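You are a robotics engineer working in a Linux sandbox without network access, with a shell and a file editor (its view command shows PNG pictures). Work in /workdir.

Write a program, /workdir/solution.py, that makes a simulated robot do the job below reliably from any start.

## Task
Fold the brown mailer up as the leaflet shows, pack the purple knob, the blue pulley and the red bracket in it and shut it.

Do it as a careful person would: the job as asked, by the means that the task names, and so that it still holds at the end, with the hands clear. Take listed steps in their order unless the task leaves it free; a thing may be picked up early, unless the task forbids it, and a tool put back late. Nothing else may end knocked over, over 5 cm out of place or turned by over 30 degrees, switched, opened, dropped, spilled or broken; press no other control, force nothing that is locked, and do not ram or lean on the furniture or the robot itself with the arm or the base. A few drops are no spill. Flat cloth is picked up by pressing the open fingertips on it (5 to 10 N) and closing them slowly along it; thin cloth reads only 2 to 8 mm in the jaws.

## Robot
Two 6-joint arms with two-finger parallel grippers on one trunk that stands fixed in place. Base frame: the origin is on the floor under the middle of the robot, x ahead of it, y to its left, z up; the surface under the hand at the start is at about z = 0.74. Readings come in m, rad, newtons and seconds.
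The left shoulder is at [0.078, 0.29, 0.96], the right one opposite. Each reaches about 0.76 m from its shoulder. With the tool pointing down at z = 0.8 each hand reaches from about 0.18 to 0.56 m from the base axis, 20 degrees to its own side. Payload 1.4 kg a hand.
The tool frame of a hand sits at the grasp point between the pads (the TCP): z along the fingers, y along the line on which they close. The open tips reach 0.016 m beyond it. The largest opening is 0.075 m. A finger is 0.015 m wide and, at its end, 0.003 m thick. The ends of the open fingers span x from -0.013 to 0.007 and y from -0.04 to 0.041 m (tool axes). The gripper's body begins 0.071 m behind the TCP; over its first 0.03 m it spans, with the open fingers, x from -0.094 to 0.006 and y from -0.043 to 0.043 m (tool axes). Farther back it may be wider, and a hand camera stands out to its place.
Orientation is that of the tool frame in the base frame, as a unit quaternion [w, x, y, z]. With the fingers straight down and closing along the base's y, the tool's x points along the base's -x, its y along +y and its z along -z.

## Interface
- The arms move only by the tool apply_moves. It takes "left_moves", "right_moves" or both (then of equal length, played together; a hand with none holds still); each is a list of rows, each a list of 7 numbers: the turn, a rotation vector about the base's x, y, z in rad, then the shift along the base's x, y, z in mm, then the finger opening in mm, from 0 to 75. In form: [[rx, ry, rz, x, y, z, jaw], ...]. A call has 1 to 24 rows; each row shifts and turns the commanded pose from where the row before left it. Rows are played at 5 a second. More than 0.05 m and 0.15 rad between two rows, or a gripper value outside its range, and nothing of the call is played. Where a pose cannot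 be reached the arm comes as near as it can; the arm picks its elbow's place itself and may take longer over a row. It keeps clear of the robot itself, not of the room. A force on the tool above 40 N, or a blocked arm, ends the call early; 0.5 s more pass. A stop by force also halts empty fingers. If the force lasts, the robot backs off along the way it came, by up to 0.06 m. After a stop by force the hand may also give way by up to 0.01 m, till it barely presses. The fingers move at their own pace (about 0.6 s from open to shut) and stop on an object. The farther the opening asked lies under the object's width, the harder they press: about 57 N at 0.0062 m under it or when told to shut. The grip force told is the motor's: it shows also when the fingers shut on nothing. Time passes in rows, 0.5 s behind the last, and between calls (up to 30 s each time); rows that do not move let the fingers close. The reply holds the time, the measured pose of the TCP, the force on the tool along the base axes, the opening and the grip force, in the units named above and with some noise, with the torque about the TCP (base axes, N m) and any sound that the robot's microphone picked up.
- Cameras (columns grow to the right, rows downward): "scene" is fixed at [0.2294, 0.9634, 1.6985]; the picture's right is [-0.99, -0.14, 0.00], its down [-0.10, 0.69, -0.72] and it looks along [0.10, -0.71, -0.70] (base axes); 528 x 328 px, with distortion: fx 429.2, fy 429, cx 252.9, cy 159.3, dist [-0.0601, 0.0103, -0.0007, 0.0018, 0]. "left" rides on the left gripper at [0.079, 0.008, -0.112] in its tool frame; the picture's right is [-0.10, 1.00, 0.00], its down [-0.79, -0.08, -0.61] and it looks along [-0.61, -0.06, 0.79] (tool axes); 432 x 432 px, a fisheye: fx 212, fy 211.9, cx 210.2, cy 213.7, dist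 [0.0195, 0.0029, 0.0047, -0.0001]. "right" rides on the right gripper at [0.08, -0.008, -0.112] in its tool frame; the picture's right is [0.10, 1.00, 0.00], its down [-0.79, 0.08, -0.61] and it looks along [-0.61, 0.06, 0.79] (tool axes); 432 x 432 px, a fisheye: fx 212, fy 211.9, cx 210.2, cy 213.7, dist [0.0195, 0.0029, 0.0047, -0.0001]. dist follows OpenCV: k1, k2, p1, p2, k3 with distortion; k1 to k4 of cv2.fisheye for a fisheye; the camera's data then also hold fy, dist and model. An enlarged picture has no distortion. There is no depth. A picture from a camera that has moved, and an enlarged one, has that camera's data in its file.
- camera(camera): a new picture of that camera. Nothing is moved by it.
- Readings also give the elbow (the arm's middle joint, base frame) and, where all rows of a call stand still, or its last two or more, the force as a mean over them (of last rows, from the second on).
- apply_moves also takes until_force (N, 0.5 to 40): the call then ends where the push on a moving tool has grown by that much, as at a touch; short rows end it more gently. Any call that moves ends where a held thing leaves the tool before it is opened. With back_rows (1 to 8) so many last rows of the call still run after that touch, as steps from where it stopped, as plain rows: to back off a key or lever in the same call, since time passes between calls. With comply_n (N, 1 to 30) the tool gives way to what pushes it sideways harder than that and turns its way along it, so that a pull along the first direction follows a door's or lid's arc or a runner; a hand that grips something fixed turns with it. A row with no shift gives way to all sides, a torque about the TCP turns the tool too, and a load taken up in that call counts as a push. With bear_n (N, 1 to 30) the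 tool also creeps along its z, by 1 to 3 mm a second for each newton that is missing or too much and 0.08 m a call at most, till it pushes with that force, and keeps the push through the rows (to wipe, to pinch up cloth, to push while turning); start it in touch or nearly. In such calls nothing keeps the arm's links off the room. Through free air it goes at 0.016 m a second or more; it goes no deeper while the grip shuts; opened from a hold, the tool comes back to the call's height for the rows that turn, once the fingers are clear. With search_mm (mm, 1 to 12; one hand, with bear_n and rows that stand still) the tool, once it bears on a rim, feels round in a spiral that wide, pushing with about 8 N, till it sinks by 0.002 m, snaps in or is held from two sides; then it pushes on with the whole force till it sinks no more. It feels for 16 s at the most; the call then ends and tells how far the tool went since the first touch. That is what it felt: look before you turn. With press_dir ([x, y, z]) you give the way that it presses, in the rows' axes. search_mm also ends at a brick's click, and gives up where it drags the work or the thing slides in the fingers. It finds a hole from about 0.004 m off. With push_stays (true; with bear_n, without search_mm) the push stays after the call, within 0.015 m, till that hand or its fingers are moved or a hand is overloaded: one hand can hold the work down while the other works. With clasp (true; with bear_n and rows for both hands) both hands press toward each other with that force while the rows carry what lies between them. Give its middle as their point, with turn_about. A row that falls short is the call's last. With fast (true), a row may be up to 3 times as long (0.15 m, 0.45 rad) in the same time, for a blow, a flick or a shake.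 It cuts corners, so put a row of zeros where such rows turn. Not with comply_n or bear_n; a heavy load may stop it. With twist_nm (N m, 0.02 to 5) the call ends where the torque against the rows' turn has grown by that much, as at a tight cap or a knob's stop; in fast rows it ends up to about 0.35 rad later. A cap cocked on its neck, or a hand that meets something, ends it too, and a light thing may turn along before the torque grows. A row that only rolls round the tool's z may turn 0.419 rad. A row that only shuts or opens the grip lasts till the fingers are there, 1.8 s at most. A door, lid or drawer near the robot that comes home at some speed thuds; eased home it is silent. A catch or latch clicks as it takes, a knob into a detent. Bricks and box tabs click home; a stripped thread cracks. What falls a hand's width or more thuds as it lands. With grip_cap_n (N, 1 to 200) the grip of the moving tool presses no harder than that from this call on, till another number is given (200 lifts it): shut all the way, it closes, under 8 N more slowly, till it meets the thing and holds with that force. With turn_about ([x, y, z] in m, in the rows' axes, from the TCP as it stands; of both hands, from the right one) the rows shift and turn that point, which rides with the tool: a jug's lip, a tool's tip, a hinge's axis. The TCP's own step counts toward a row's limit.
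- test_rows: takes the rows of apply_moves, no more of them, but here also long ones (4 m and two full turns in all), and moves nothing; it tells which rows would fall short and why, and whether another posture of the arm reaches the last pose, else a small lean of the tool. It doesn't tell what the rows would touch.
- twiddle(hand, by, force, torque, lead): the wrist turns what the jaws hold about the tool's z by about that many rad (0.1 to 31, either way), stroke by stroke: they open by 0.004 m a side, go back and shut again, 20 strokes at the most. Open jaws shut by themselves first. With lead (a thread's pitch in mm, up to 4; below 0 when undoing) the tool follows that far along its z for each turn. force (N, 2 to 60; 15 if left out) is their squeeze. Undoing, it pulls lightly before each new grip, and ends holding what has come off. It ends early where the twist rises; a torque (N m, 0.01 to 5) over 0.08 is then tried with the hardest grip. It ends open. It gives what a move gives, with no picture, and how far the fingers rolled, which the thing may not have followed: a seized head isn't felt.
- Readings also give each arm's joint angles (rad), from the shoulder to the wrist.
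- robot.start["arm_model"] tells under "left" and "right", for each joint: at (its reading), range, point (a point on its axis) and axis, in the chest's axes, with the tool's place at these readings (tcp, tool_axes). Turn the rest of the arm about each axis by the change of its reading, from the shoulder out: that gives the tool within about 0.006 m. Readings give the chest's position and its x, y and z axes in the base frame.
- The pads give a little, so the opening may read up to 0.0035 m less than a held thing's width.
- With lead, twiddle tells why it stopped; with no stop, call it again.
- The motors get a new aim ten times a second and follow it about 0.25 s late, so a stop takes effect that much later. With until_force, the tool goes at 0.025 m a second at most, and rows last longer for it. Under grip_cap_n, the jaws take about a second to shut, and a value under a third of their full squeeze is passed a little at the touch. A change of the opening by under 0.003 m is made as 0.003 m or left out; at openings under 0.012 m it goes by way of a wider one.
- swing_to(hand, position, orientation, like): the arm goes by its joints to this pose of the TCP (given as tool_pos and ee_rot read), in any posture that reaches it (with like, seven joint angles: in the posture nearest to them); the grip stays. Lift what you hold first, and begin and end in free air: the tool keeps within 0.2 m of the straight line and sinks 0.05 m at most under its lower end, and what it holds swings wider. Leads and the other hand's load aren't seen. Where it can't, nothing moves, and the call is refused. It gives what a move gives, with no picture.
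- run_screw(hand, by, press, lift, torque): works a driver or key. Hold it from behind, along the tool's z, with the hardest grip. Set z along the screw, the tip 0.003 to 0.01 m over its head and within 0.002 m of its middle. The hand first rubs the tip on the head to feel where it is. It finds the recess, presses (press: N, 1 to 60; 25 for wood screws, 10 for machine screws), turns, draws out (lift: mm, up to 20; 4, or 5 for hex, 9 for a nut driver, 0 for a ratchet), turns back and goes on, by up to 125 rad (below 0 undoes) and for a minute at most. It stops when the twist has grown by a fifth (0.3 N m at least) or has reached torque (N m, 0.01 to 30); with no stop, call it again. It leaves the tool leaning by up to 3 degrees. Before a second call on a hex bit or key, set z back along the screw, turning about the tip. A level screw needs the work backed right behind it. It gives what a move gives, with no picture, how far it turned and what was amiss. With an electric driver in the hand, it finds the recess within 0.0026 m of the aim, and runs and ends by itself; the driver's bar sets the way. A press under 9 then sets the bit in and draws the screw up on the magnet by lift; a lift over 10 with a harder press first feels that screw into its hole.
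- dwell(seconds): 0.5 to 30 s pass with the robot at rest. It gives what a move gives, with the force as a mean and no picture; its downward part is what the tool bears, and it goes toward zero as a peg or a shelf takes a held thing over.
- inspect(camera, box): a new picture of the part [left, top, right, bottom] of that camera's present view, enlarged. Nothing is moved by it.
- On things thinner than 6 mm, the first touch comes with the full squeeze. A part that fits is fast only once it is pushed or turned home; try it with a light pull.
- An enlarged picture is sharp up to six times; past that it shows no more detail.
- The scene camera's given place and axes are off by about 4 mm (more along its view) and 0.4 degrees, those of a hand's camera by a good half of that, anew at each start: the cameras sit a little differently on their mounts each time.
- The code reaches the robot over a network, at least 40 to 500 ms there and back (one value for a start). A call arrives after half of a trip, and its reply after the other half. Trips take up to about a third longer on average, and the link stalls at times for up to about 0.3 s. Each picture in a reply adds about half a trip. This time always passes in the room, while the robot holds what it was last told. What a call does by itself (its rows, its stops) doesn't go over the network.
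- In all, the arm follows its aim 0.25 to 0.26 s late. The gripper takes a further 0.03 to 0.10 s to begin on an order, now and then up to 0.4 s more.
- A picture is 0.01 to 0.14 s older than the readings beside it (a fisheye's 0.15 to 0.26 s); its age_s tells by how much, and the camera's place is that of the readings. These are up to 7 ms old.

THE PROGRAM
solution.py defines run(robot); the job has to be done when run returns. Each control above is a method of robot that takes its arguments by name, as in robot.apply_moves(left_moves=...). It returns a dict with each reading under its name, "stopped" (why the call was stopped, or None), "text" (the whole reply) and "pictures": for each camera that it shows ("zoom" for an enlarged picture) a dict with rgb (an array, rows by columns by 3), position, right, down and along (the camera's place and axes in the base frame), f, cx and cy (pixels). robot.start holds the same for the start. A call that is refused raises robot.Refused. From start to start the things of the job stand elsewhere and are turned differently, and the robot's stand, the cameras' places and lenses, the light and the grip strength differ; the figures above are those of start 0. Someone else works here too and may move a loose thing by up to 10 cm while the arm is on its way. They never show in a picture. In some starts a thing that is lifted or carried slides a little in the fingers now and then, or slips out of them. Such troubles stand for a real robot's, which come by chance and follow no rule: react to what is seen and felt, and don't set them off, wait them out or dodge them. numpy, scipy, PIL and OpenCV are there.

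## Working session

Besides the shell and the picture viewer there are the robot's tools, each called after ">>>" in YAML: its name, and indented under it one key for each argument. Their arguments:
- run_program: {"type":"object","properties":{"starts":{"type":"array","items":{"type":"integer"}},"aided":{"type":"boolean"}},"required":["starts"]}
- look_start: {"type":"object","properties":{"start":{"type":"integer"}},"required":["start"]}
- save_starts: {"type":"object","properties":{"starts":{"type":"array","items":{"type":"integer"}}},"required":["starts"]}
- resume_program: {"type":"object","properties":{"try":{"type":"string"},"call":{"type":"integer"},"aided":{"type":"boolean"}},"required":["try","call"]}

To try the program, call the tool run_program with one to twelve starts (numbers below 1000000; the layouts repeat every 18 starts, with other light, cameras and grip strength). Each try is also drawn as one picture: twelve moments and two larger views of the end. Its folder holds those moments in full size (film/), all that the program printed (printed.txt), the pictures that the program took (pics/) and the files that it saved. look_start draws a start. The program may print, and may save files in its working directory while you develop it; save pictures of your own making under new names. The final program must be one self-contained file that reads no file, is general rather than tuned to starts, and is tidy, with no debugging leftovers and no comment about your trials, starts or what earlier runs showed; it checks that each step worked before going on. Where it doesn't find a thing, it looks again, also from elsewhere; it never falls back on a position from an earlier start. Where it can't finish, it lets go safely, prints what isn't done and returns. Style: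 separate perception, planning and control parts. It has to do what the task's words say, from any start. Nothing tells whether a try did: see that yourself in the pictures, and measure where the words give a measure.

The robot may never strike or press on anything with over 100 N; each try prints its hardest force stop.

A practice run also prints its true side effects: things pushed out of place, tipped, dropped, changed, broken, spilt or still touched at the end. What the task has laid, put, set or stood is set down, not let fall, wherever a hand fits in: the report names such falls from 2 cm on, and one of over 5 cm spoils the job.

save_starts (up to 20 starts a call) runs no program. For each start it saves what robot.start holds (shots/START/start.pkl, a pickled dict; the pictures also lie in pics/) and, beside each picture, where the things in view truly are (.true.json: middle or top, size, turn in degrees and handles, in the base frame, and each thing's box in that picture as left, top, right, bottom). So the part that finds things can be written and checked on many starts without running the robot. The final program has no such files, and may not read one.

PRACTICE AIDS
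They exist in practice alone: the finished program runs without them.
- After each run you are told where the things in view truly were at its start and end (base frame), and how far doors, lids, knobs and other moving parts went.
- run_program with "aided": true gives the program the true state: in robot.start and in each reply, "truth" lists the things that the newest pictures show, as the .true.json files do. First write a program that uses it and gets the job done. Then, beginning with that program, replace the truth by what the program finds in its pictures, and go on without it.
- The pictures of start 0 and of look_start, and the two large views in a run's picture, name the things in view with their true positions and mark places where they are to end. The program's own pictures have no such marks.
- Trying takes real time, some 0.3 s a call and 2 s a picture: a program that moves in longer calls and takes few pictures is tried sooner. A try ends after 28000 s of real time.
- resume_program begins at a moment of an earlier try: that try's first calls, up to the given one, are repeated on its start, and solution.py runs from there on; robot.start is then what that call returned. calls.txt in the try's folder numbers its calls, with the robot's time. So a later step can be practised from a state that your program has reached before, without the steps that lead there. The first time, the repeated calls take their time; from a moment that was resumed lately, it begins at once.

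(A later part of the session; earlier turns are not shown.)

```bash
cd /workdir && cat src/5_planning.py
```

```text
# ======================================================================================
# Planning
# ======================================================================================

PAD_MIDDLE = np.array([-1.5, 0, TIP])


def attitude(yaw, lean_u=0, lean_v=0):
    """The tool pointing down with the blade's back at this yaw, its body then leaned toward u and v."""
    return rotation(np.radians([-lean_v, lean_u, 0])) @ rot_z(yaw) @ TOOL_DOWN


def square_attitude(yaw, lean_u=0, lean_v=0):
    """Like attitude, but at a yaw of 90 the pads stay parallel to the creases that run along v."""
    return rot_y(lean_u) @ rot_x(-lean_v) @ rot_z(yaw) @ TOOL_DOWN


def tip_pose(point, turn, jaw=0, finger=0):
    """The tool with one fingertip (0: the middle of both) over a point, its lowest corner at the point's height."""
    tip = PAD_MIDDLE + [0, finger * jaw / 2, 0]
    sides = (tip[1], tip[1] + 2.5 * finger) if finger else (-jaw / 2 - 2.5, jaw / 2 + 2.5)
    place = point - turn @ tip
    place[2] = point[2] - min((turn @ [x, y, TIP])[2] for x in (-7, 4) for y in sides)
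    return make_pose(turn, place)


def behind(panel, folds, spot, turn, jaw=0, finger=0, gap=0):
    """The tool whose finger touches a panel's outer face, with the fingertip over a spot of the panel."""
    frame = panel_pose(panel, folds)
    tool = make_pose(turn, transform(frame, [*spot, 0]) - turn @ (PAD_MIDDLE + [0, finger * jaw / 2, 0]))
    points = transform(inverse(frame) @ tool, finger_points(jaw, finger))
    depth = points[in_polygon(points, PANELS[panel].outline), 2].max()
    return shift(*(-(depth + gap) * frame[:3, 2])) @ tool


def tilt(angle):
    """The box frame with its front raised about the back crease."""
    return turn_about((BACK_U, 0, CARD / 2), (0, 1, 0), angle)


def viewing(camera, target):
    """The tool whose camera stands at one point and sees another, clear of its own fingers."""
    line = np.subtract(target, camera)
    lean = np.degrees(np.arctan2(np.hypot(line[0], line[1]), -line[2])) - 8
    turn = rot_z(np.degrees(np.arctan2(line[1], line[0]))) @ attitude(0, -lean)
    return make_pose(turn, camera - turn @ [79, 0, -112])


class Reach:
    """Makes aims for one hand from poses in a frame, as the left hand sees it."""

    def __init__(self, hand, frame):
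        self.mirror = np.eye(4) if hand.side > 0 else MIRROR
        self.frame = frame @ self.mirror

    def vector(self, vector):
        return self.frame[:3, :3] @ np.asarray(vector, float)

    def local(self, pose):
        return inverse(self.frame) @ pose @ self.mirror

    def pose(self, tool, jaw=0, push=NO_PUSH, step=14):
        return Aim(self.frame @ tool @ self.mirror, jaw, self.vector(push), step)

    def tip(self, point, turn, jaw=0, finger=0, push=NO_PUSH, step=30):
        return self.pose(tip_pose(point, turn, jaw, finger), jaw, push, step)

    def beside(self, aim, offset, step=30):
        return Aim(shift(*self.vector(offset)) @ aim.pose, aim.jaw, step=step)


class WingGrip:
    """The poses of a hand that pinches the lid's wing and so steers the lid and the back wall.

    The pads turn on the card as the wall comes up: 'twist' is the tool's turn about them.
    """

    PAD = np.array([-3, 0, 5.0])

    def __init__(self, hand):
        self.hand = hand
        self.along, self.aside = 182.0, 0.0

    def tool(self, back, wing, twist, lid=0):
        turn = rot_x(-90) @ rot_y(twist) @ TOOL_DOWN
        grip = make_pose(turn, [self.along, 120, CARD / 2] - turn @ self.PAD)
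        return shift(y=self.aside) @ panel_pose("wing", {"back": back, "lid": lid, "wing": wing}) @ grip

    def aim(self, frame, back, wing, twist, lid=0, push=NO_PUSH, jaw=0, step=14):
        return Reach(self.hand, frame).pose(self.tool(back, wing, twist, lid), jaw, push, step)

    def pry(self, frame, v, z, push=NO_PUSH, step=30):
        """The outer finger's pad at the flat wing's edge."""
        return Reach(self.hand, frame).tip((197, v, z), attitude(0, -18, 8), 46, 1, push, step)

    def fork(self, frame, v, z, push=NO_PUSH, step=8):
        """The open jaws round the wing's raised edge; the place is that of the lower fingertip."""
        turn = self.tool(0, 35, self.first_twist(frame))[:3, :3]
        return Reach(self.hand, frame).pose(make_pose(turn, [185, v, z] - turn @ (PAD_MIDDLE + [0, 25, 0])), 50, push, step)

    def pinch(self, frame):
        return self.aim(frame, 0, 35, self.first_twist(frame))

    def raising(self, room, frames, back, wing=None, lid=0):
        """The aims for this angle of the back wall in each frame, with one twist that the arm can keep in all."""
        wing = np.interp(back, [20, 45, 60, 75, 98], [35, 30, 25, 18, 10]) if wing is None else wing
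        wanted = np.interp(back, [20, 45, 55, 75, 98], [-14, -5, 10, 18, 22])
        best, best_merit = None, -np.inf
        for twist in sorted(range(-35, 51, 5), key=lambda option: abs(option - wanted)):
            if 10 - 0.4 * abs(twist - wanted) > best_merit:
                aims = [self.aim(frame, back, wing, twist, lid) for frame in frames]
                merit = min(room.margin(self.hand, aims), 10) - 0.4 * abs(twist - wanted)
                if merit > best_merit:
                    best, best_merit = aims, merit
        return best

    def first_twist(self, frame):
        """The wrist cannot point the fingers back at the robot."""
        return -14 + np.clip(self.hand.side * heading(frame) + 5, -20, 0)

    def refit(self, frame, back, wing):
        """Takes over where the pads truly sit, given the folds that the hand was sent to make."""
        true = transform(Reach(self.hand, frame).local(self.hand.tool()), self.PAD)
        planned = transform(self.tool(back, wing, 0), self.PAD)
        radii = [np.hypot(point[0] - BACK_U, point[2] - CARD / 2) for point in (true, planned)]
        self.along += np.clip(radii[0] - radii[1], -6, 6)
        self.aside += np.clip(true[1] - planned[1], -12, 12)


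class FrontGrip:
    """The poses of a hand that pinches the front wall."""

    SPOT = 70

    def __init__(self, hand, v=SPOT):
        self.hand = hand
        turn = rot_y(-90) @ square_attitude(-90, 0, 22)
        self.grip = make_pose(turn, [-92, v, CARD / 2] - turn @ PAD_MIDDLE)

    def aim(self, frame, front, push=NO_PUSH, jaw=0, step=14):
        return Reach(self.hand, frame).pose(panel_pose("front", {"front": front}) @ self.grip, jaw, push, step)

    def refit(self, frame):
        """Takes over where the pads truly sit; returns the wall's angle, which is that of the pads."""
        tool = Reach(self.hand, frame).local(self.hand.tool())
        front = np.degrees(np.arctan2(tool[0, 1], tool[2, 1]))
        self.grip = inverse(panel_pose("front", {"front": front})) @ tool
        return front


def curl_pose(outer, top, inner, lean_v, jaw=0, gap=None):
    """The tool whose inner finger leads the inner wall round, and its opening.

    With a gap, the jaws open until the other finger stands that far off the outer wall.
    """
    folds = {"outer": outer, "top": top, "inner": inner}
    turn = attitude(0, np.interp(outer + top, [60, 135], [-12, -24]), lean_v)
    for _ in range(1 if gap is None else 4):
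        tool = behind("inner", folds, (-22, INNER_V + 42), turn, jaw, -1)
        if gap is not None:
            points = transform(tool, finger_points(jaw, 1))
            low = points[points[:, 2] < max(60, points[:, 2].min() + 1)]
            jaw = float(np.clip(jaw + (99.7 + gap - low[:, 1].min()) / cosd(lean_v), 0, 74))
    return tool, jaw


def cage_pose(back, lid, tuck, lean_u, depth, jaw=None):
    """The tool with one fingertip on the tuck flap, so far from its crease, and the other finger on the lid."""
    folds = {"back": back, "lid": lid, "tuck": tuck}
    turn = square_attitude(-90, lean_u, 26)
    across = turn[:, 1] * np.sign(turn[0, 1])
    fingertip = transform(panel_pose("tuck", folds), [TUCK_U + depth, -10, 0])
    if jaw is None:
        frame = panel_pose("lid", folds)
        to_corner = transform(frame, [240, -10, 0]) - fingertip
        jaw = float(np.clip(max(to_corner @ frame[:3, 2] / (across @ frame[:3, 2]), to_corner @ across), 8, 74))
    return make_pose(turn, fingertip + across * jaw / 2 - turn @ PAD_MIDDLE), jaw


def pressing(hand, frame, u, v, turn, force):
    """The aims above a spot of the mailer, close over it, on it and pressing it; the attitude is in base axes."""
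    reach = Reach(hand, shift(*transform(Reach(hand, frame).frame, (u, v, 0))))
    return [reach.tip((0, 0, 30), turn), reach.tip((0, 0, 9), turn, step=11), reach.tip((0, 0, CARD), turn, step=3.5),
            reach.tip((0, 0, CARD), turn, push=down(force))]


def pressing_lid(hand, frame):
    return pressing(hand, frame, 165, 24, attitude(0, -18, 22), 19)


def pressing_floor(hand, frame):
    """The way of holding the floor down that fits between the trunk and the rising lid."""
    return pressing(hand, frame, max(-30, 268 - frame[0, 3]), 0, attitude(-90, -12, 30), 13)


@dataclass(frozen=True)
class Grasp:
    """How a hand stands on a part: its yaw in base axes and its lean toward its camera."""
    hand: Hand
    yaw: float
    lean: float

    def aim(self, place, height, jaw=0, push=NO_PUSH, step=30):
        turn = rot_z(self.yaw) @ attitude(0, -self.lean)
        return Aim(tip_pose(np.r_[place[:2], TABLE + height], turn), jaw, np.array(push), step)

    def way_from(self, start, place, height, jaw=0, step=30):
        """The aims that lead over a place, turning the way round that the wrist can go."""
        halfway = replace(self, yaw=(heading(start.pose) + self.yaw) / 2)
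        return [halfway.aim((transform(start.pose, PAD_MIDDLE) + np.r_[place[:2], 0]) / 2, height, jaw, step=step),
                self.aim(place, height, jaw, step=step)]


class Room:
    """What the arms keep clear of: the trunk, all that is not bare mat, loose parts and the open box."""

    TRUNK_FRONT, TRUNK_TOP = 160, 850
    BOX_BLOCKS = (((0, 0, 0), (66, 102, 62)), ((72, 0, 0), (24, 138, 235)))
    PACKING_LEAN, OPENING, HOVER = 28, 64, 105

    def __init__(self, mat, parts=(), box=None):
        self.mat, self.parts, self.box = mat, list(parts), box

    def clearance(self, points):
        height, on_mat = points[:, 2] - TABLE, self.mat.depth(points)
        gaps = [np.maximum(on_mat, height - np.clip(70 - 0.8 * on_mat, 70, 150)),
                np.linalg.norm(np.maximum(points[:, ::2] - [self.TRUNK_FRONT, self.TRUNK_TOP], 0), axis=1) - 30]
        gaps += [np.maximum(np.linalg.norm(points[:, :2] - part[:2, 3], axis=1) - PART_RADIUS, height - PART_HEIGHT)
                 for part in self.parts]
        if self.box is not None:
            local = transform(inverse(self.box), points)
            gaps += [(np.abs(local - middle) - half).max(1) for middle, half in self.BOX_BLOCKS]
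        return np.min(gaps, 0)

    def margin(self, hand, aims):
        """The least room in mm that the arm has at these aims; a degree to a joint's limit counts as 3 mm."""
        joints, margins = np.radians([20, 20, 90, 40, 90, 0]), []
        low, high = hand.kinematics.limits.T
        for aim in aims:
            joints, miss, lean = hand.arm.solve(aim.pose, joints)
            spare = np.degrees(np.minimum(joints - low, high - joints) - Arm.LIMIT_MARGIN).min()
            axes = hand.kinematics.chain(joints)[1]
            margins += [3 * (spare - lean) - 20 * miss, self.clearance(transform(aim.pose, hand_points(aim.jaw))).min(),
                        self.clearance(np.linspace(axes[2], axes[3], 6)).min() - 35]
        return min(margins)

    def best_grasp(self, hand, place, yaws, leans=(28, 14, 38, 0)):
        """The grasp nearest to the one that packing needs that has room enough, and its margin."""
        def awkwardness(grasp):
            return 0.3 * abs(grasp.lean - self.PACKING_LEAN) + 0.04 * abs(grasp.yaw)

        best, best_margin, best_merit = None, 0, -np.inf
        for grasp in sorted((Grasp(hand, yaw, lean) for yaw in yaws for lean in leans), key=awkwardness):
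            if 16 - awkwardness(grasp) <= best_merit:
                break
            aims = [grasp.aim(place, height, self.OPENING) for height in (2, self.HOVER)]
            if self.box is not None:
                aims += [aims[1].towards(beside_box(hand, self.box), share) for share in (0.3, 0.6)]
            margin = self.margin(hand, aims)
            if min(margin, 16) - awkwardness(grasp) > best_merit:
                best, best_margin, best_merit = grasp, margin, min(margin, 16) - awkwardness(grasp)
        return best, best_margin

    def carrying_height(self, start, end):
        way = np.c_[np.linspace(start[:2], end[:2], 12), np.full(12, TABLE + 40)]
        return 40 if self.mat.depth(way).min() > 35 else 100


def beside_box(hand, frame, jaw=0):
    return Reach(hand, frame).tip((-25, 245, Room.HOVER), attitude(0, -Room.PACKING_LEAN), jaw)


ANY_YAW = range(-100, 101, 20)


def grip_yaws(part, pose):
    if part.grip_yaws is None:
        return ANY_YAW
    return [(heading(pose) + yaw + 180) % 360 - 180 for yaw in part.grip_yaws]


class Layout:
    """Which hand leads, where the mailer lies for each side and for packing, and where the parts can wait."""

    FOLDING_X, PACKING_X = 395, 372
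    FLAPS = prism([(u, side * v) for u, v in ((-120, 152), (-58, 222), (58, 222), (120, 152)) for side in (1, -1)], 0, 0)
    HAND_ROOM = prism(itertools.product((-130, 120), (0, 275)), 0, 0)

    def __init__(self, hands, mat, start):
        self.hands, self.mat, self.start, self.blank = hands, mat, start, TableMap()
        for polygon in OUTLINE.polygons(Box(start)):
            self.blank.mark_hull(polygon)
        self.leader, self.follower = max(itertools.permutations(hands), key=lambda pair: self.lead_margin(*pair, start))
        self.first, self.second = (self.folding_place(hand) for hand in (self.leader, self.follower))
        self.packing = on_table(self.PACKING_X, np.clip((self.first + self.second)[1, 3] / 2, -50, 50))
        self.busy = TableMap()
        for before, after in ((start, self.first), (self.first, self.second), (self.second, self.packing)):
            for share in np.linspace(0.1, 1, 10):
                self.busy.mark_hull(transform(blend(before, after, share), self.FLAPS))
        for hand, place in ((self.leader, self.first), (self.follower, self.second)):
            self.busy.mark_hull(transform(Reach(hand, place).frame, self.HAND_ROOM))
        points = np.vstack([transform(aim.pose, hand_points(aim.jaw)) for aim in self.wing_aims(self.leader, start)])
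        self.busy.mark_hull(points[points[:, 2] < TABLE + PART_HEIGHT + 10])

    @staticmethod
    def wing_aims(hand, start):
        grip = WingGrip(hand)
        return [grip.pry(start, 146, 0), grip.fork(start, 150, 30), grip.fork(start, 143, 2), grip.pinch(start),
                grip.aim(start, 75, 18, 20)]

    def lead_margin(self, hand, helper, start):
        room = Room(self.mat)
        return min(room.margin(hand, self.wing_aims(hand, start)),
                   room.margin(helper, pressing_lid(helper, start)[:1] + pressing_floor(helper, start)[:2]) + 10)

    def folding_place(self, hand):
        """Near the robot's middle, with bare mat under both flaps and under the hand that folds one."""
        needed = np.array([(u, hand.side * v) for u in range(-90, 91, 15) for v in range(-240, 351, 10)])

        def cost(y):
            return np.mean(self.mat.depth(needed + (self.FOLDING_X, y)) < 5) + (y / 1000) ** 2

        return on_table(self.FOLDING_X, min(range(-120, 121, 5), key=cost))

    def hand_for(self, pose):
        return self.hands[int(pose[1, 3] < self.packing[1, 3])]

    def in_the_way(self, part, pose):
        later = Room(self.mat, box=self.packing)
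        return (self.busy.depth(pose[:3, 3]) > -PART_RADIUS
                or later.best_grasp(self.hand_for(pose), pose[:3, 3], grip_yaws(part, pose))[1] < 0)

    def waiting_place(self, grasp, origin, others):
        """A free place near by, out of the way, where the part can be taken again; and how to set it down there."""
        hand, spots = grasp.hand, TableMap.CELLS[::2, ::2].reshape(-1, 2)
        reach = np.linalg.norm(spots - hand.kinematics.points[0, :2], axis=1)
        spots = spots[(reach < 590) & (spots[:, 0] > 210) & (hand.side * (spots[:, 1] - self.packing[1, 3]) > 170)]
        free = np.min([self.mat.depth(spots), -self.busy.depth(spots), -self.blank.depth(spots)]
                      + [np.linalg.norm(spots - other[:2, 3], axis=1) - 45 for other in others], 0) - PART_RADIUS
        merits = np.minimum(free, 15) - np.linalg.norm(spots - origin[:2], axis=1) / 40
        later, options = Room(self.mat, others, self.packing), []
        for index in np.argsort(-merits)[:40]:
            setting, margin = later.best_grasp(hand, spots[index], ANY_YAW, (grasp.lean,))
            options.append((min(margin, free[index]), spots[index], setting))
            if options[-1][0] > 10:
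                break
        return max(options, key=lambda option: option[0])[1:]
```

```bash
cd /workdir && sed -n 1,330p src/7_steps.py
```

```text
# ======================================================================================
# The steps of the job
# ======================================================================================


class LongWalls:
    """One hand steers the lid by a wing; the other holds the floor, creases the back wall and takes the front wall."""

    LIFT = 120

    def __init__(self, bench, hand, place):
        self.bench, self.hand, self.helper, self.place = bench, hand, bench.other(hand), place
        self.grip = WingGrip(hand)

    def steer(self, back, wing=0, lid=0, twist=30, frame=None, **options):
        return self.grip.aim(self.bench.box.pose if frame is None else frame, back, wing, twist, lid, **options)

    def take_wing(self):
        self.grip = WingGrip(self.hand)
        if self.bench.box["back"] < 25:
            self.pry_wing()
        else:
            self.pinch_raised_wing()
        self.bench.confirm_hold(self.hand, "wing", ONE_CARD)

    def pry_wing(self):
        """Pries the flat wing up by its edge, slips a finger under it and pinches it."""
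        bench, hand, helper, grip = self.bench, self.hand, self.helper, self.grip
        before = bench.box.pose
        bench.move({hand: [grip.pry(before, 150, 110, step=40)],
                    helper: [bench.reach(helper).beside(pressing_lid(helper, before)[0], (-15, 50, 80), 40)]}, wait=1)
        bench.look(bench.hands)
        frame = bench.box.pose
        if not near(frame, before, 25, 10):
            raise Setback("the mailer has been moved")

        def edge(*spot, **options):
            return grip.pry(frame, *spot, **options)

        holding = pressing_lid(helper, frame)
        bench.move({hand: [edge(145, 15), edge(145, 0, step=8), edge(145, 0, down(5))], helper: holding}, back=0)
        if bench.box[hand.own("wing")] < 9:
            seat = [edge(138, 0, (0, -3, -5)), edge(135, 0, (0, -6, -5)), edge(135, 0, (0, -9, -4)), edge(135, 0, (0, -9.5, -3))]
            arc = [edge(WING_V - 1 + 49 * cosd(angle), 49 * sind(angle), (0, -9.5, 0), 4) for angle in (4, 10, 20, 31, 42)]
            aims = seat + arc + [edge(128, 33), edge(146, 30)]
            bench.move({hand: aims, helper: [holding[-1].but(push=holding[-1].push - 0.4 * aim.push * (1, 1, 0)) for aim in aims]},
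                       **hand.own_folds(wing=17))
        pinch = grip.pinch(frame)
        bench.move({hand: [edge(148, 25), grip.fork(frame, 152, 25, step=30), grip.fork(frame, 144, 2), grip.fork(frame, 143, 2, down(2)),
                           grip.fork(frame, 130, 2, (0, -3, -1), 5), grip.fork(frame, 119, 7, (0, -2, 0), 5),
                           pinch.but(jaw=8, step=5), pinch]}, wait=3, **hand.own_folds(wing=35))

    def pinch_raised_wing(self):
        bench, hand, box = self.bench, self.hand, self.bench.box
        astride = self.grip.raising(Room(bench.mat), [box.pose], box["back"], box[hand.own("wing")], box["lid"])[0].but(jaw=44)
        off = astride.backed_off(55)
        bench.move({hand: [bench.reach(hand).beside(off, (-30, 20, 50)), off, astride, astride.but(jaw=10), astride.but(jaw=0)]}, wait=3)

    def bring_to_place(self):
        """Raises the lid clear of what stands behind it and slides the mailer to where both hands reach it well."""
        bench, hand, helper, room = self.bench, self.hand, self.helper, Room(self.bench.mat)
        self.take_wing()
        start, on_floor = bench.box.pose, pressing_floor(helper, bench.box.pose)
        bench.move({helper: [helper.aim.eased(), bench.reach(helper).beside(helper.aim, (0, 0, 25))] + on_floor})
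        rising = [self.grip.raising(room, [start], back)[0] for back in (20, 33, 46, 60, 75, 92) if back > bench.box["back"]]
        carrying = self.grip.raising(room, [blend(start, self.place, share) for share in (0, 0.5, 1)], 55, 20)[0]
        bench.move({hand: rising}, back=86, lid=6, **hand.own_folds(wing=10))
        bench.driver.dwell(8)
        bench.move({hand: self.grip.raising(room, [start], 75) + [carrying]}, wait=2, back=50, lid=5, **hand.own_folds(wing=20))
        bench.move({helper: [on_floor[1], bench.reach(helper).beside(on_floor[1], (10, 50, 110))]})
        for _ in range(3):
            grip = inverse(bench.box.pose) @ hand.aim.pose
            way = [shift(z=3) @ blend(bench.box.pose, self.place, share) for share in (0.1, 0.5, 0.9)] + [self.place]
            bench.move({hand: [Aim(pose @ grip, step=12) for pose in way],
                        helper: [Reach(helper, self.place).pose(LOOKOUT, step=40)]}, wait=2, pose=self.place)
            bench.look([helper], SLIGHTLY_RAISED)
            bench.expect(laid_flat(bench.box.pose))
            if near(bench.box.pose, self.place, 15, 5):
                self.grip.refit(bench.box.pose, 55, 20)
                return
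        raise Setback("the mailer does not follow the hand")

    def crease_back(self):
        """Card springs back by almost half, so the wall is folded right over and pressed."""
        bench, hand, helper = self.bench, self.hand, self.helper
        reach = bench.reach(helper)
        turn = attitude(-30, -22, 25)
        on_floor = pressing(helper, bench.box.pose, -30, 0, turn, 17)
        bench.move({helper: [reach.tip((-50, 40, 100), turn)] + on_floor})
        bench.move({hand: [self.steer(75, 12, twist=25), self.steer(94, 4, push=down(3))]}, back=94, **hand.own_folds(wing=4))
        bench.move({hand: [self.steer(96, 4, push=down(6))],
                    helper: [on_floor[1], reach.tip((-42, 0, 22), turn), reach.tip((-70, 40, 60), turn),
                             reach.tip((-100, 190, 120), attitude(-40, -15, 30))]})
        turn = attitude(-55, 0, 22)
        bench.move({hand: [self.steer(back, 0, lid, push=down(6)) for back, lid in ((110, -2), (124, -4), (138, -6))],
                    helper: [reach.tip((-40, 240, 120), turn), reach.tip((45, 220, 90), turn)]},
                   back=133, **hand.own_folds(wing=0))

        def on_wall(back, force, gap=0):
            spot = transform(panel_pose("back", {"back": back}), [BACK_U + 49, 30, -gap]) + [4 * sind(back), 0, 0]
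            return reach.tip(spot, turn, push=force * np.array([-sind(back + 6), 0, cosd(back + 6)]), step=30 if gap else 8)

        bench.move({helper: [reach.tip((42, 130, 70), turn), on_wall(135, 0, 16), on_wall(136, 3)]})
        for back, force in ((141, 7), (145, 11), (149, 15), (153, 19)):
            bench.move({helper: [on_wall(back, force)], hand: [self.steer(back, -2, -6, push=(0.35 * force, 0, -4))]},
                       wait=6, back=back - 6)
        bench.driver.dwell(8)
        bench.move({hand: [self.steer(142, 0, -6, push=down(5))],
                    helper: [on_wall(146, 0), on_wall(140, 0, 25), reach.tip((36, 130, 70), turn), reach.tip((30, 230, 100), turn)]},
                   back=136, lid=-3, back_ear=-24, back_ear_r=-24)
        bench.move({hand: [self.steer(125, 0, -4, push=down(4)), self.steer(105, 0, -3, push=down(2)), self.steer(90, 2, -1)],
                    helper: [reach.tip((-60, 250, 160), turn)]}, back=90)
        bench.look_out([helper])
        self.grip.refit(bench.box.pose, 90, 2)

    def fold_front(self):
        """The flat front wall can only be taken in the air; both hands fold it up as they set the mailer down."""
        bench, hand, helper = self.bench, self.hand, self.helper
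        if not hand.hold:
            self.take_wing()
        start = bench.box.pose
        air = shift(-10, 15 * hand.side, self.LIFT) @ self.place @ make_pose(rot_z(18 * hand.side))
        bench.move({hand: [self.steer(78, 5, frame=shift(z=20) @ start), self.steer(69, 7, frame=shift(z=50) @ start),
                           self.steer(60, 8, frame=air, step=20)],
                    helper: [Reach(helper, air).pose(viewing((-170, 270, 150), (0, 0, 40)), 46, step=40)]},
                   wait=2, pose=shift(z=-12) @ air @ tilt(10), back=70)
        bench.look([helper], IN_THE_AIR)
        level = self.fork_front()
        grip = FrontGrip(helper)
        offset, steering, folding = inverse(air) @ level, [], []
        for share in np.linspace(0, 1, 15)[1:]:
            frame = blend(air, shift(z=self.LIFT) @ self.place, ramp(share, 0.3, 0.9))
            frame = shift(z=-self.LIFT * ramp(share, 0.3, 1)) @ frame
            steering.append(self.steer(60 + 24 * share, 8 - 5 * share, frame=frame, step=40))
            frame = frame @ blend(offset, np.eye(4), min(1, 1.5 * share)) @ tilt(26 * (1 - share))
            folding.append(grip.aim(frame, np.interp(share, [0, 0.3, 0.8], [14, 50, 90]), step=40))
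        bench.move({hand: steering, helper: folding}, pose=self.place, back=84, front=90)
        bench.move({hand: [self.steer(84, -10)], helper: [folding[-1].but(push=down(8))]}, wait=5, **hand.own_folds(wing=0))
        bench.release(hand)

    def fork_front(self):
        """Takes the front wall between the open jaws; returns the mailer's frame without its tilt."""
        bench, helper = self.bench, self.helper
        turn = square_attitude(-90, -50, 22)

        def frames():
            level = bench.box.pose @ tilt(-np.degrees(np.arcsin(-bench.box.pose[2, 0])))
            return level, transform(inverse(level) @ bench.box.panel("front"), [-120, FrontGrip.SPOT * helper.side, CARD / 2])

        def fork(ahead, up, step=30):
            level, edge = frames()
            tip = [edge[0] + ahead, FrontGrip.SPOT, edge[2] + up]
            return Reach(helper, level).pose(make_pose(turn, tip - turn @ PAD_MIDDLE), 46, step=step)

        bench.move({helper: [fork(-45, 60), fork(-25, 25)]})
        bench.look([helper], IN_THE_AIR)
        level, seated = frames()[0], fork(28, 0, 10)
        pinch = FrontGrip(helper).aim(level @ tilt(26), 14)
        bench.move({helper: [fork(-16, 2), seated]})
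        bench.move({helper: [seated.towards(pinch, 0.7).but(jaw=40), pinch.but(jaw=12), pinch]},
                   wait=3, pose=level @ tilt(26), back=84, front=14)
        bench.confirm_hold(helper, "front wall", ONE_CARD)
        return level


class SideWall:
    """One hand folds in the ears of its side, rolls the side flap over them and locks its tabs in the floor."""

    # An ear's angle, and the tool's attitude at that angle.
    EAR_ATTITUDES = {"front_ear": ((-15, 0, -2, 16), (55, 0, -17, 18), (152, 0, -22, 21)),
                     "back_ear": ((-65, 68, 12, 42), (-15, 68, -3, 42), (152, 68, -33, 41))}

    def __init__(self, bench, hand):
        self.bench, self.hand, self.helper = bench, hand, bench.other(hand)

    def walls(self):
        return {crease: self.bench.box[crease] for crease in ("front", "back", "lid")}

    def fold_ear(self, ear, approach, retreat, farthest, seconds):
        """Folds an ear far over and holds it there, so that it springs back to a right angle."""
        bench, hand, reach = self.bench, self.hand, self.bench.reach(self.hand)
        keys = np.array(self.EAR_ATTITUDES[ear], float)
        spot = (np.sign(PANELS[ear].outline[0, 0]) * (BACK_U + 30), WALL_V + 42)

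        def push(angle, force=1.5):
            folds = {**self.walls(), ear: angle}
            tool = behind(ear, folds, spot, attitude(*(np.interp(angle, keys[:, 0], keys[:, k]) for k in (1, 2, 3))))
            return reach.pose(tool, push=force * panel_pose(ear, folds)[:3, 2])

        start = min(bench.box[hand.own(ear)], 0)
        first, last = push(start - 20, 0), push(100, 0)
        bench.move({hand: [reach.beside(first, offset) for offset in approach] + [first]})
        bench.move({hand: [push(angle) for angle in np.linspace(start, farthest, 10)]}, **hand.own_folds(**{ear: farthest}))
        bench.driver.dwell(seconds)
        bench.move({hand: [push(125, 0), last, reach.beside(last, retreat)]}, **hand.own_folds(**{ear: 90}))

    def fold_ears(self):
        self.fold_ear("front_ear", [(0, 30, 90), (0, 10, 55)], (0, 20, 45), 152, 2)
        self.fold_ear("back_ear", [(-60, 45, 25), (0, 40, 5)], (-5, 50, 25), 160, 7)

    def low(self, v, z, step=30):
        return self.bench.reach(self.hand).tip((-32, v, z), attitude(0, -10, np.interp(v, [205, 240], [46, 34])), step=step)

    def curl(self, outer, top=0, inner=0, lean=None, jaw=0, gap=None, force=0, step=12):
        lean = np.interp(outer, [30, 60, 90], [50, 45, 30]) if lean is None else lean
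        tool, jaw = curl_pose(outer, top, inner, lean, jaw, gap)
        normal = panel_pose("inner", {"outer": outer, "top": top, "inner": inner})[:3, 2]
        return self.bench.reach(self.hand).pose(tool, jaw, force * normal, step)

    def get_under_flap(self, lifting, lifted):
        """By these aims the helper lifts the flap's edge off the table; then it lowers the flap onto the finger."""
        bench, hand, helper = self.bench, self.hand, self.helper
        resting, before = helper.aim, bench.box
        under, curls = self.low(205, 5, 10), [self.curl(outer) for outer in (16, 21, 26, 30)]
        bench.move({hand: [self.low(215, 100), self.low(245, 45), self.low(238, 5)], helper: lifting}, pose=lifted.pose, **lifted.folds)
        bench.move({hand: [under]})
        bench.move({hand: curls, helper: lifting[-2::-1] + [resting]}, pose=before.pose, **{**before.folds, hand.own("outer"): 28})

    def nudge_back(self, angle):
        """The ears and the lifting draw the back wall open; a push on the lid sets it nearly upright again."""
        bench, hand, reach = self.bench, self.hand, self.bench.reach(self.hand)
        lid = bench.box["lid"]

        def push(back, lid_angle, force=0):
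            return reach.pose(behind("lid", {"back": back, "lid": lid_angle}, (195, 76), attitude(0, 0, 50)), push=(-force, 0, 0))

        first, last = push(bench.box["back"] - 9, min(lid, 0)), push(79, 0)
        bench.move({hand: [reach.tip((10, 210, 120), attitude(0, 0, 50)), reach.beside(first, (0, 90, 0)), first]})
        bench.move({hand: [push(angle - 6, lid, 1), push(angle, lid + 3, 1.5)]}, wait=4, back=angle)
        bench.move({hand: [push(angle - 3, lid), last, reach.beside(last, (0, 95, 0))]}, back=angle - 3)

    def set_back_upright(self):
        """The flap clears the wing only while the wall leans back a little, and the ear only while it leans no more."""
        bench = self.bench
        for angle in (88, 91, 94):
            self.nudge_back(angle)
            bench.look_out([self.hand])
            if bench.box["back"] > 83:
                return
        raise Setback("the back wall does not stay up")

    def roll(self):
        bench, hand, reach = self.bench, self.hand, self.bench.reach(self.hand)
        bench.move({hand: [self.curl(outer, force=1) for outer in (40, 52, 64, 77, 90)]}, **hand.own_folds(outer=90))
        bench.move({hand: [self.curl(90, 20, lean=28, force=2.5), self.curl(90, 45, lean=25, jaw=25, force=3),
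                           self.curl(90, 68, lean=23, jaw=50, gap=20, force=3), self.curl(90, 90, lean=20, jaw=60, gap=10, force=3)]},
                   **hand.own_folds(top=90))
        bench.move({hand: [self.curl(90, 90, inner, lean, jaw, gap, force, 5) for inner, lean, jaw, gap, force
                           in ((15, 15, 60, 3, 3), (32, 9, 50, 0, 3), (47, 3, 40, 0, 2), (62, 0, 30, 0, 1))]},
                   **hand.own_folds(inner=60))

        def astride(v, z, jaw, push=NO_PUSH, step=30):
            return reach.tip((-22, v, z), attitude(0, -24), jaw, push=push, step=step)

        bench.move({hand: [astride(82.7, 22, 34), astride(82.7, 3, 34, step=6), astride(82.7, 3, 34, down(6))]}, wait=1)
        bench.move({hand: [astride(82.7, 5, 34), astride(87.7, 5, 20), astride(WALL_V, 5, 0)]}, wait=4,
                   **hand.own_folds(top=75, inner=105, front_ear=90, back_ear=90))
        width = hand.width
        bench.move({hand: [astride(WALL_V, 5, width + 1), astride(WALL_V, 3, width + 1, down(6))]}, wait=6)
        bench.move({hand: [astride(WALL_V, 5, 30), astride(WALL_V, 5, 30), reach.beside(astride(WALL_V, 5, 30), (-6, 0, 68))]})
        if not DOUBLE_WALL[0] < width < DOUBLE_WALL[1]:
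            raise Setback(f"the {hand.name} inner wall did not go down: the jaws closed to {width:.1f} mm")

    def lock(self):
        """Presses on the wall's top till both tabs click into their slots."""
        bench, hand, reach = self.bench, self.hand, self.bench.reach(self.hand)
        turn, clicks = attitude(-65, -18, 8), bench.driver.clicks
        for u in (-5, -30, 12):
            above = reach.tip((u - 5, 93, 82), turn)
            bench.move({hand: [above, reach.tip((u, 93, 62), turn, step=6), reach.tip((u, 93, 61), turn, push=down(19))]}, wait=5)
            bench.move({hand: [reach.tip((u, 93, 62), turn), above]})
            if bench.driver.clicks >= clicks + 2:
                bench.settle(**hand.own_folds(outer=90, top=81, inner=98, front_ear=90, back_ear=90))
                return
        raise Setback(f"the tabs of the {hand.name} wall did not click")

    def fold_first(self):
        """The helper holds the front wall."""
        bench, hand, helper = self.bench, self.hand, self.helper
        bench.look_out([hand])
        if not helper.hold:
            take_front_wall(bench, helper, FrontGrip.SPOT)
        grip = FrontGrip(helper)
        bench.expect(front=grip.refit(bench.box.pose))
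        pose = bench.box.pose
        bench.move({helper: [grip.aim(pose, 88), grip.aim(pose, 88, down(12))]}, front=88)
        self.fold_ears()
        bench.expect(back=bench.box["back"] - 12)
        bench.look_out([hand])
        pose = bench.box.pose
        grip.refit(pose)
        lifting = [grip.aim(shift(z=z) @ pose, 88, step=20) for z in (0, 18, 35, 50)]
        self.get_under_flap(lifting, Box(pose @ tilt(24), {"front": 64}))
        bench.move({hand: [self.curl(36, force=1), self.curl(46, force=1)], helper: [grip.aim(pose, 92, down(12))]},
                   wait=3, front=92, **hand.own_folds(outer=46))
        bench.move({hand: [self.curl(30), self.curl(12), self.low(245, 10), self.low(250, 70)]},
                   **hand.own_folds(outer=18))
        self.set_back_upright()
        bench.move({hand: [self.low(230, 130), self.low(245, 30), self.low(235, 5), self.low(205, 5, 10), self.curl(25)]})
        self.roll()
        self.lock()

    def fold_second(self, place):
        """The helper holds the finished wall of the other side."""
        bench, hand, helper = self.bench, self.hand, self.helper
        slide_by_wall(bench, helper, place)
        self.fold_ears()
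        bench.look_out([hand])
        hinge = transform(bench.box.pose, (0, 98.3 * helper.side, CARD / 2))
        rolls = [turn_about(hinge, hand.side * bench.box.pose[:3, 0], angle) for angle in (0, 3, 6, 9)]
        self.get_under_flap([helper.aim.eased().but(pose=roll @ helper.aim.pose) for roll in rolls], Box(rolls[-1] @ bench.box.pose))
        self.roll()
        self.lock()
        bench.settle(front=90, back=90)


def take_front_wall(bench, hand, v):
    grip, pose, front = FrontGrip(hand, v), bench.box.pose, bench.box["front"]
    astride = grip.aim(pose, front, jaw=40)
    off = astride.backed_off(60, 30)
    bench.move({hand: [bench.reach(hand).beside(off, (0, 130, 40)), off, astride]})
    bench.move({hand: [astride.but(jaw=12), astride.but(jaw=0), astride.but(jaw=0), grip.aim(pose, front, down(10))]}, wait=2)
    bench.confirm_hold(hand, "front wall", ONE_CARD)


def take_side_wall(bench, hand):
    reach, turn = bench.reach(hand), attitude(0, -28)
    astride = reach.tip((-5, WALL_V, 24), turn, 40, step=14)
    bench.move({hand: [reach.tip((-40, 110, 130), turn, 40), reach.tip((-25, WALL_V, 85), turn, 40), astride,
                       astride.but(jaw=15), reach.tip((-5, WALL_V, 24), turn)]}, wait=3)
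```

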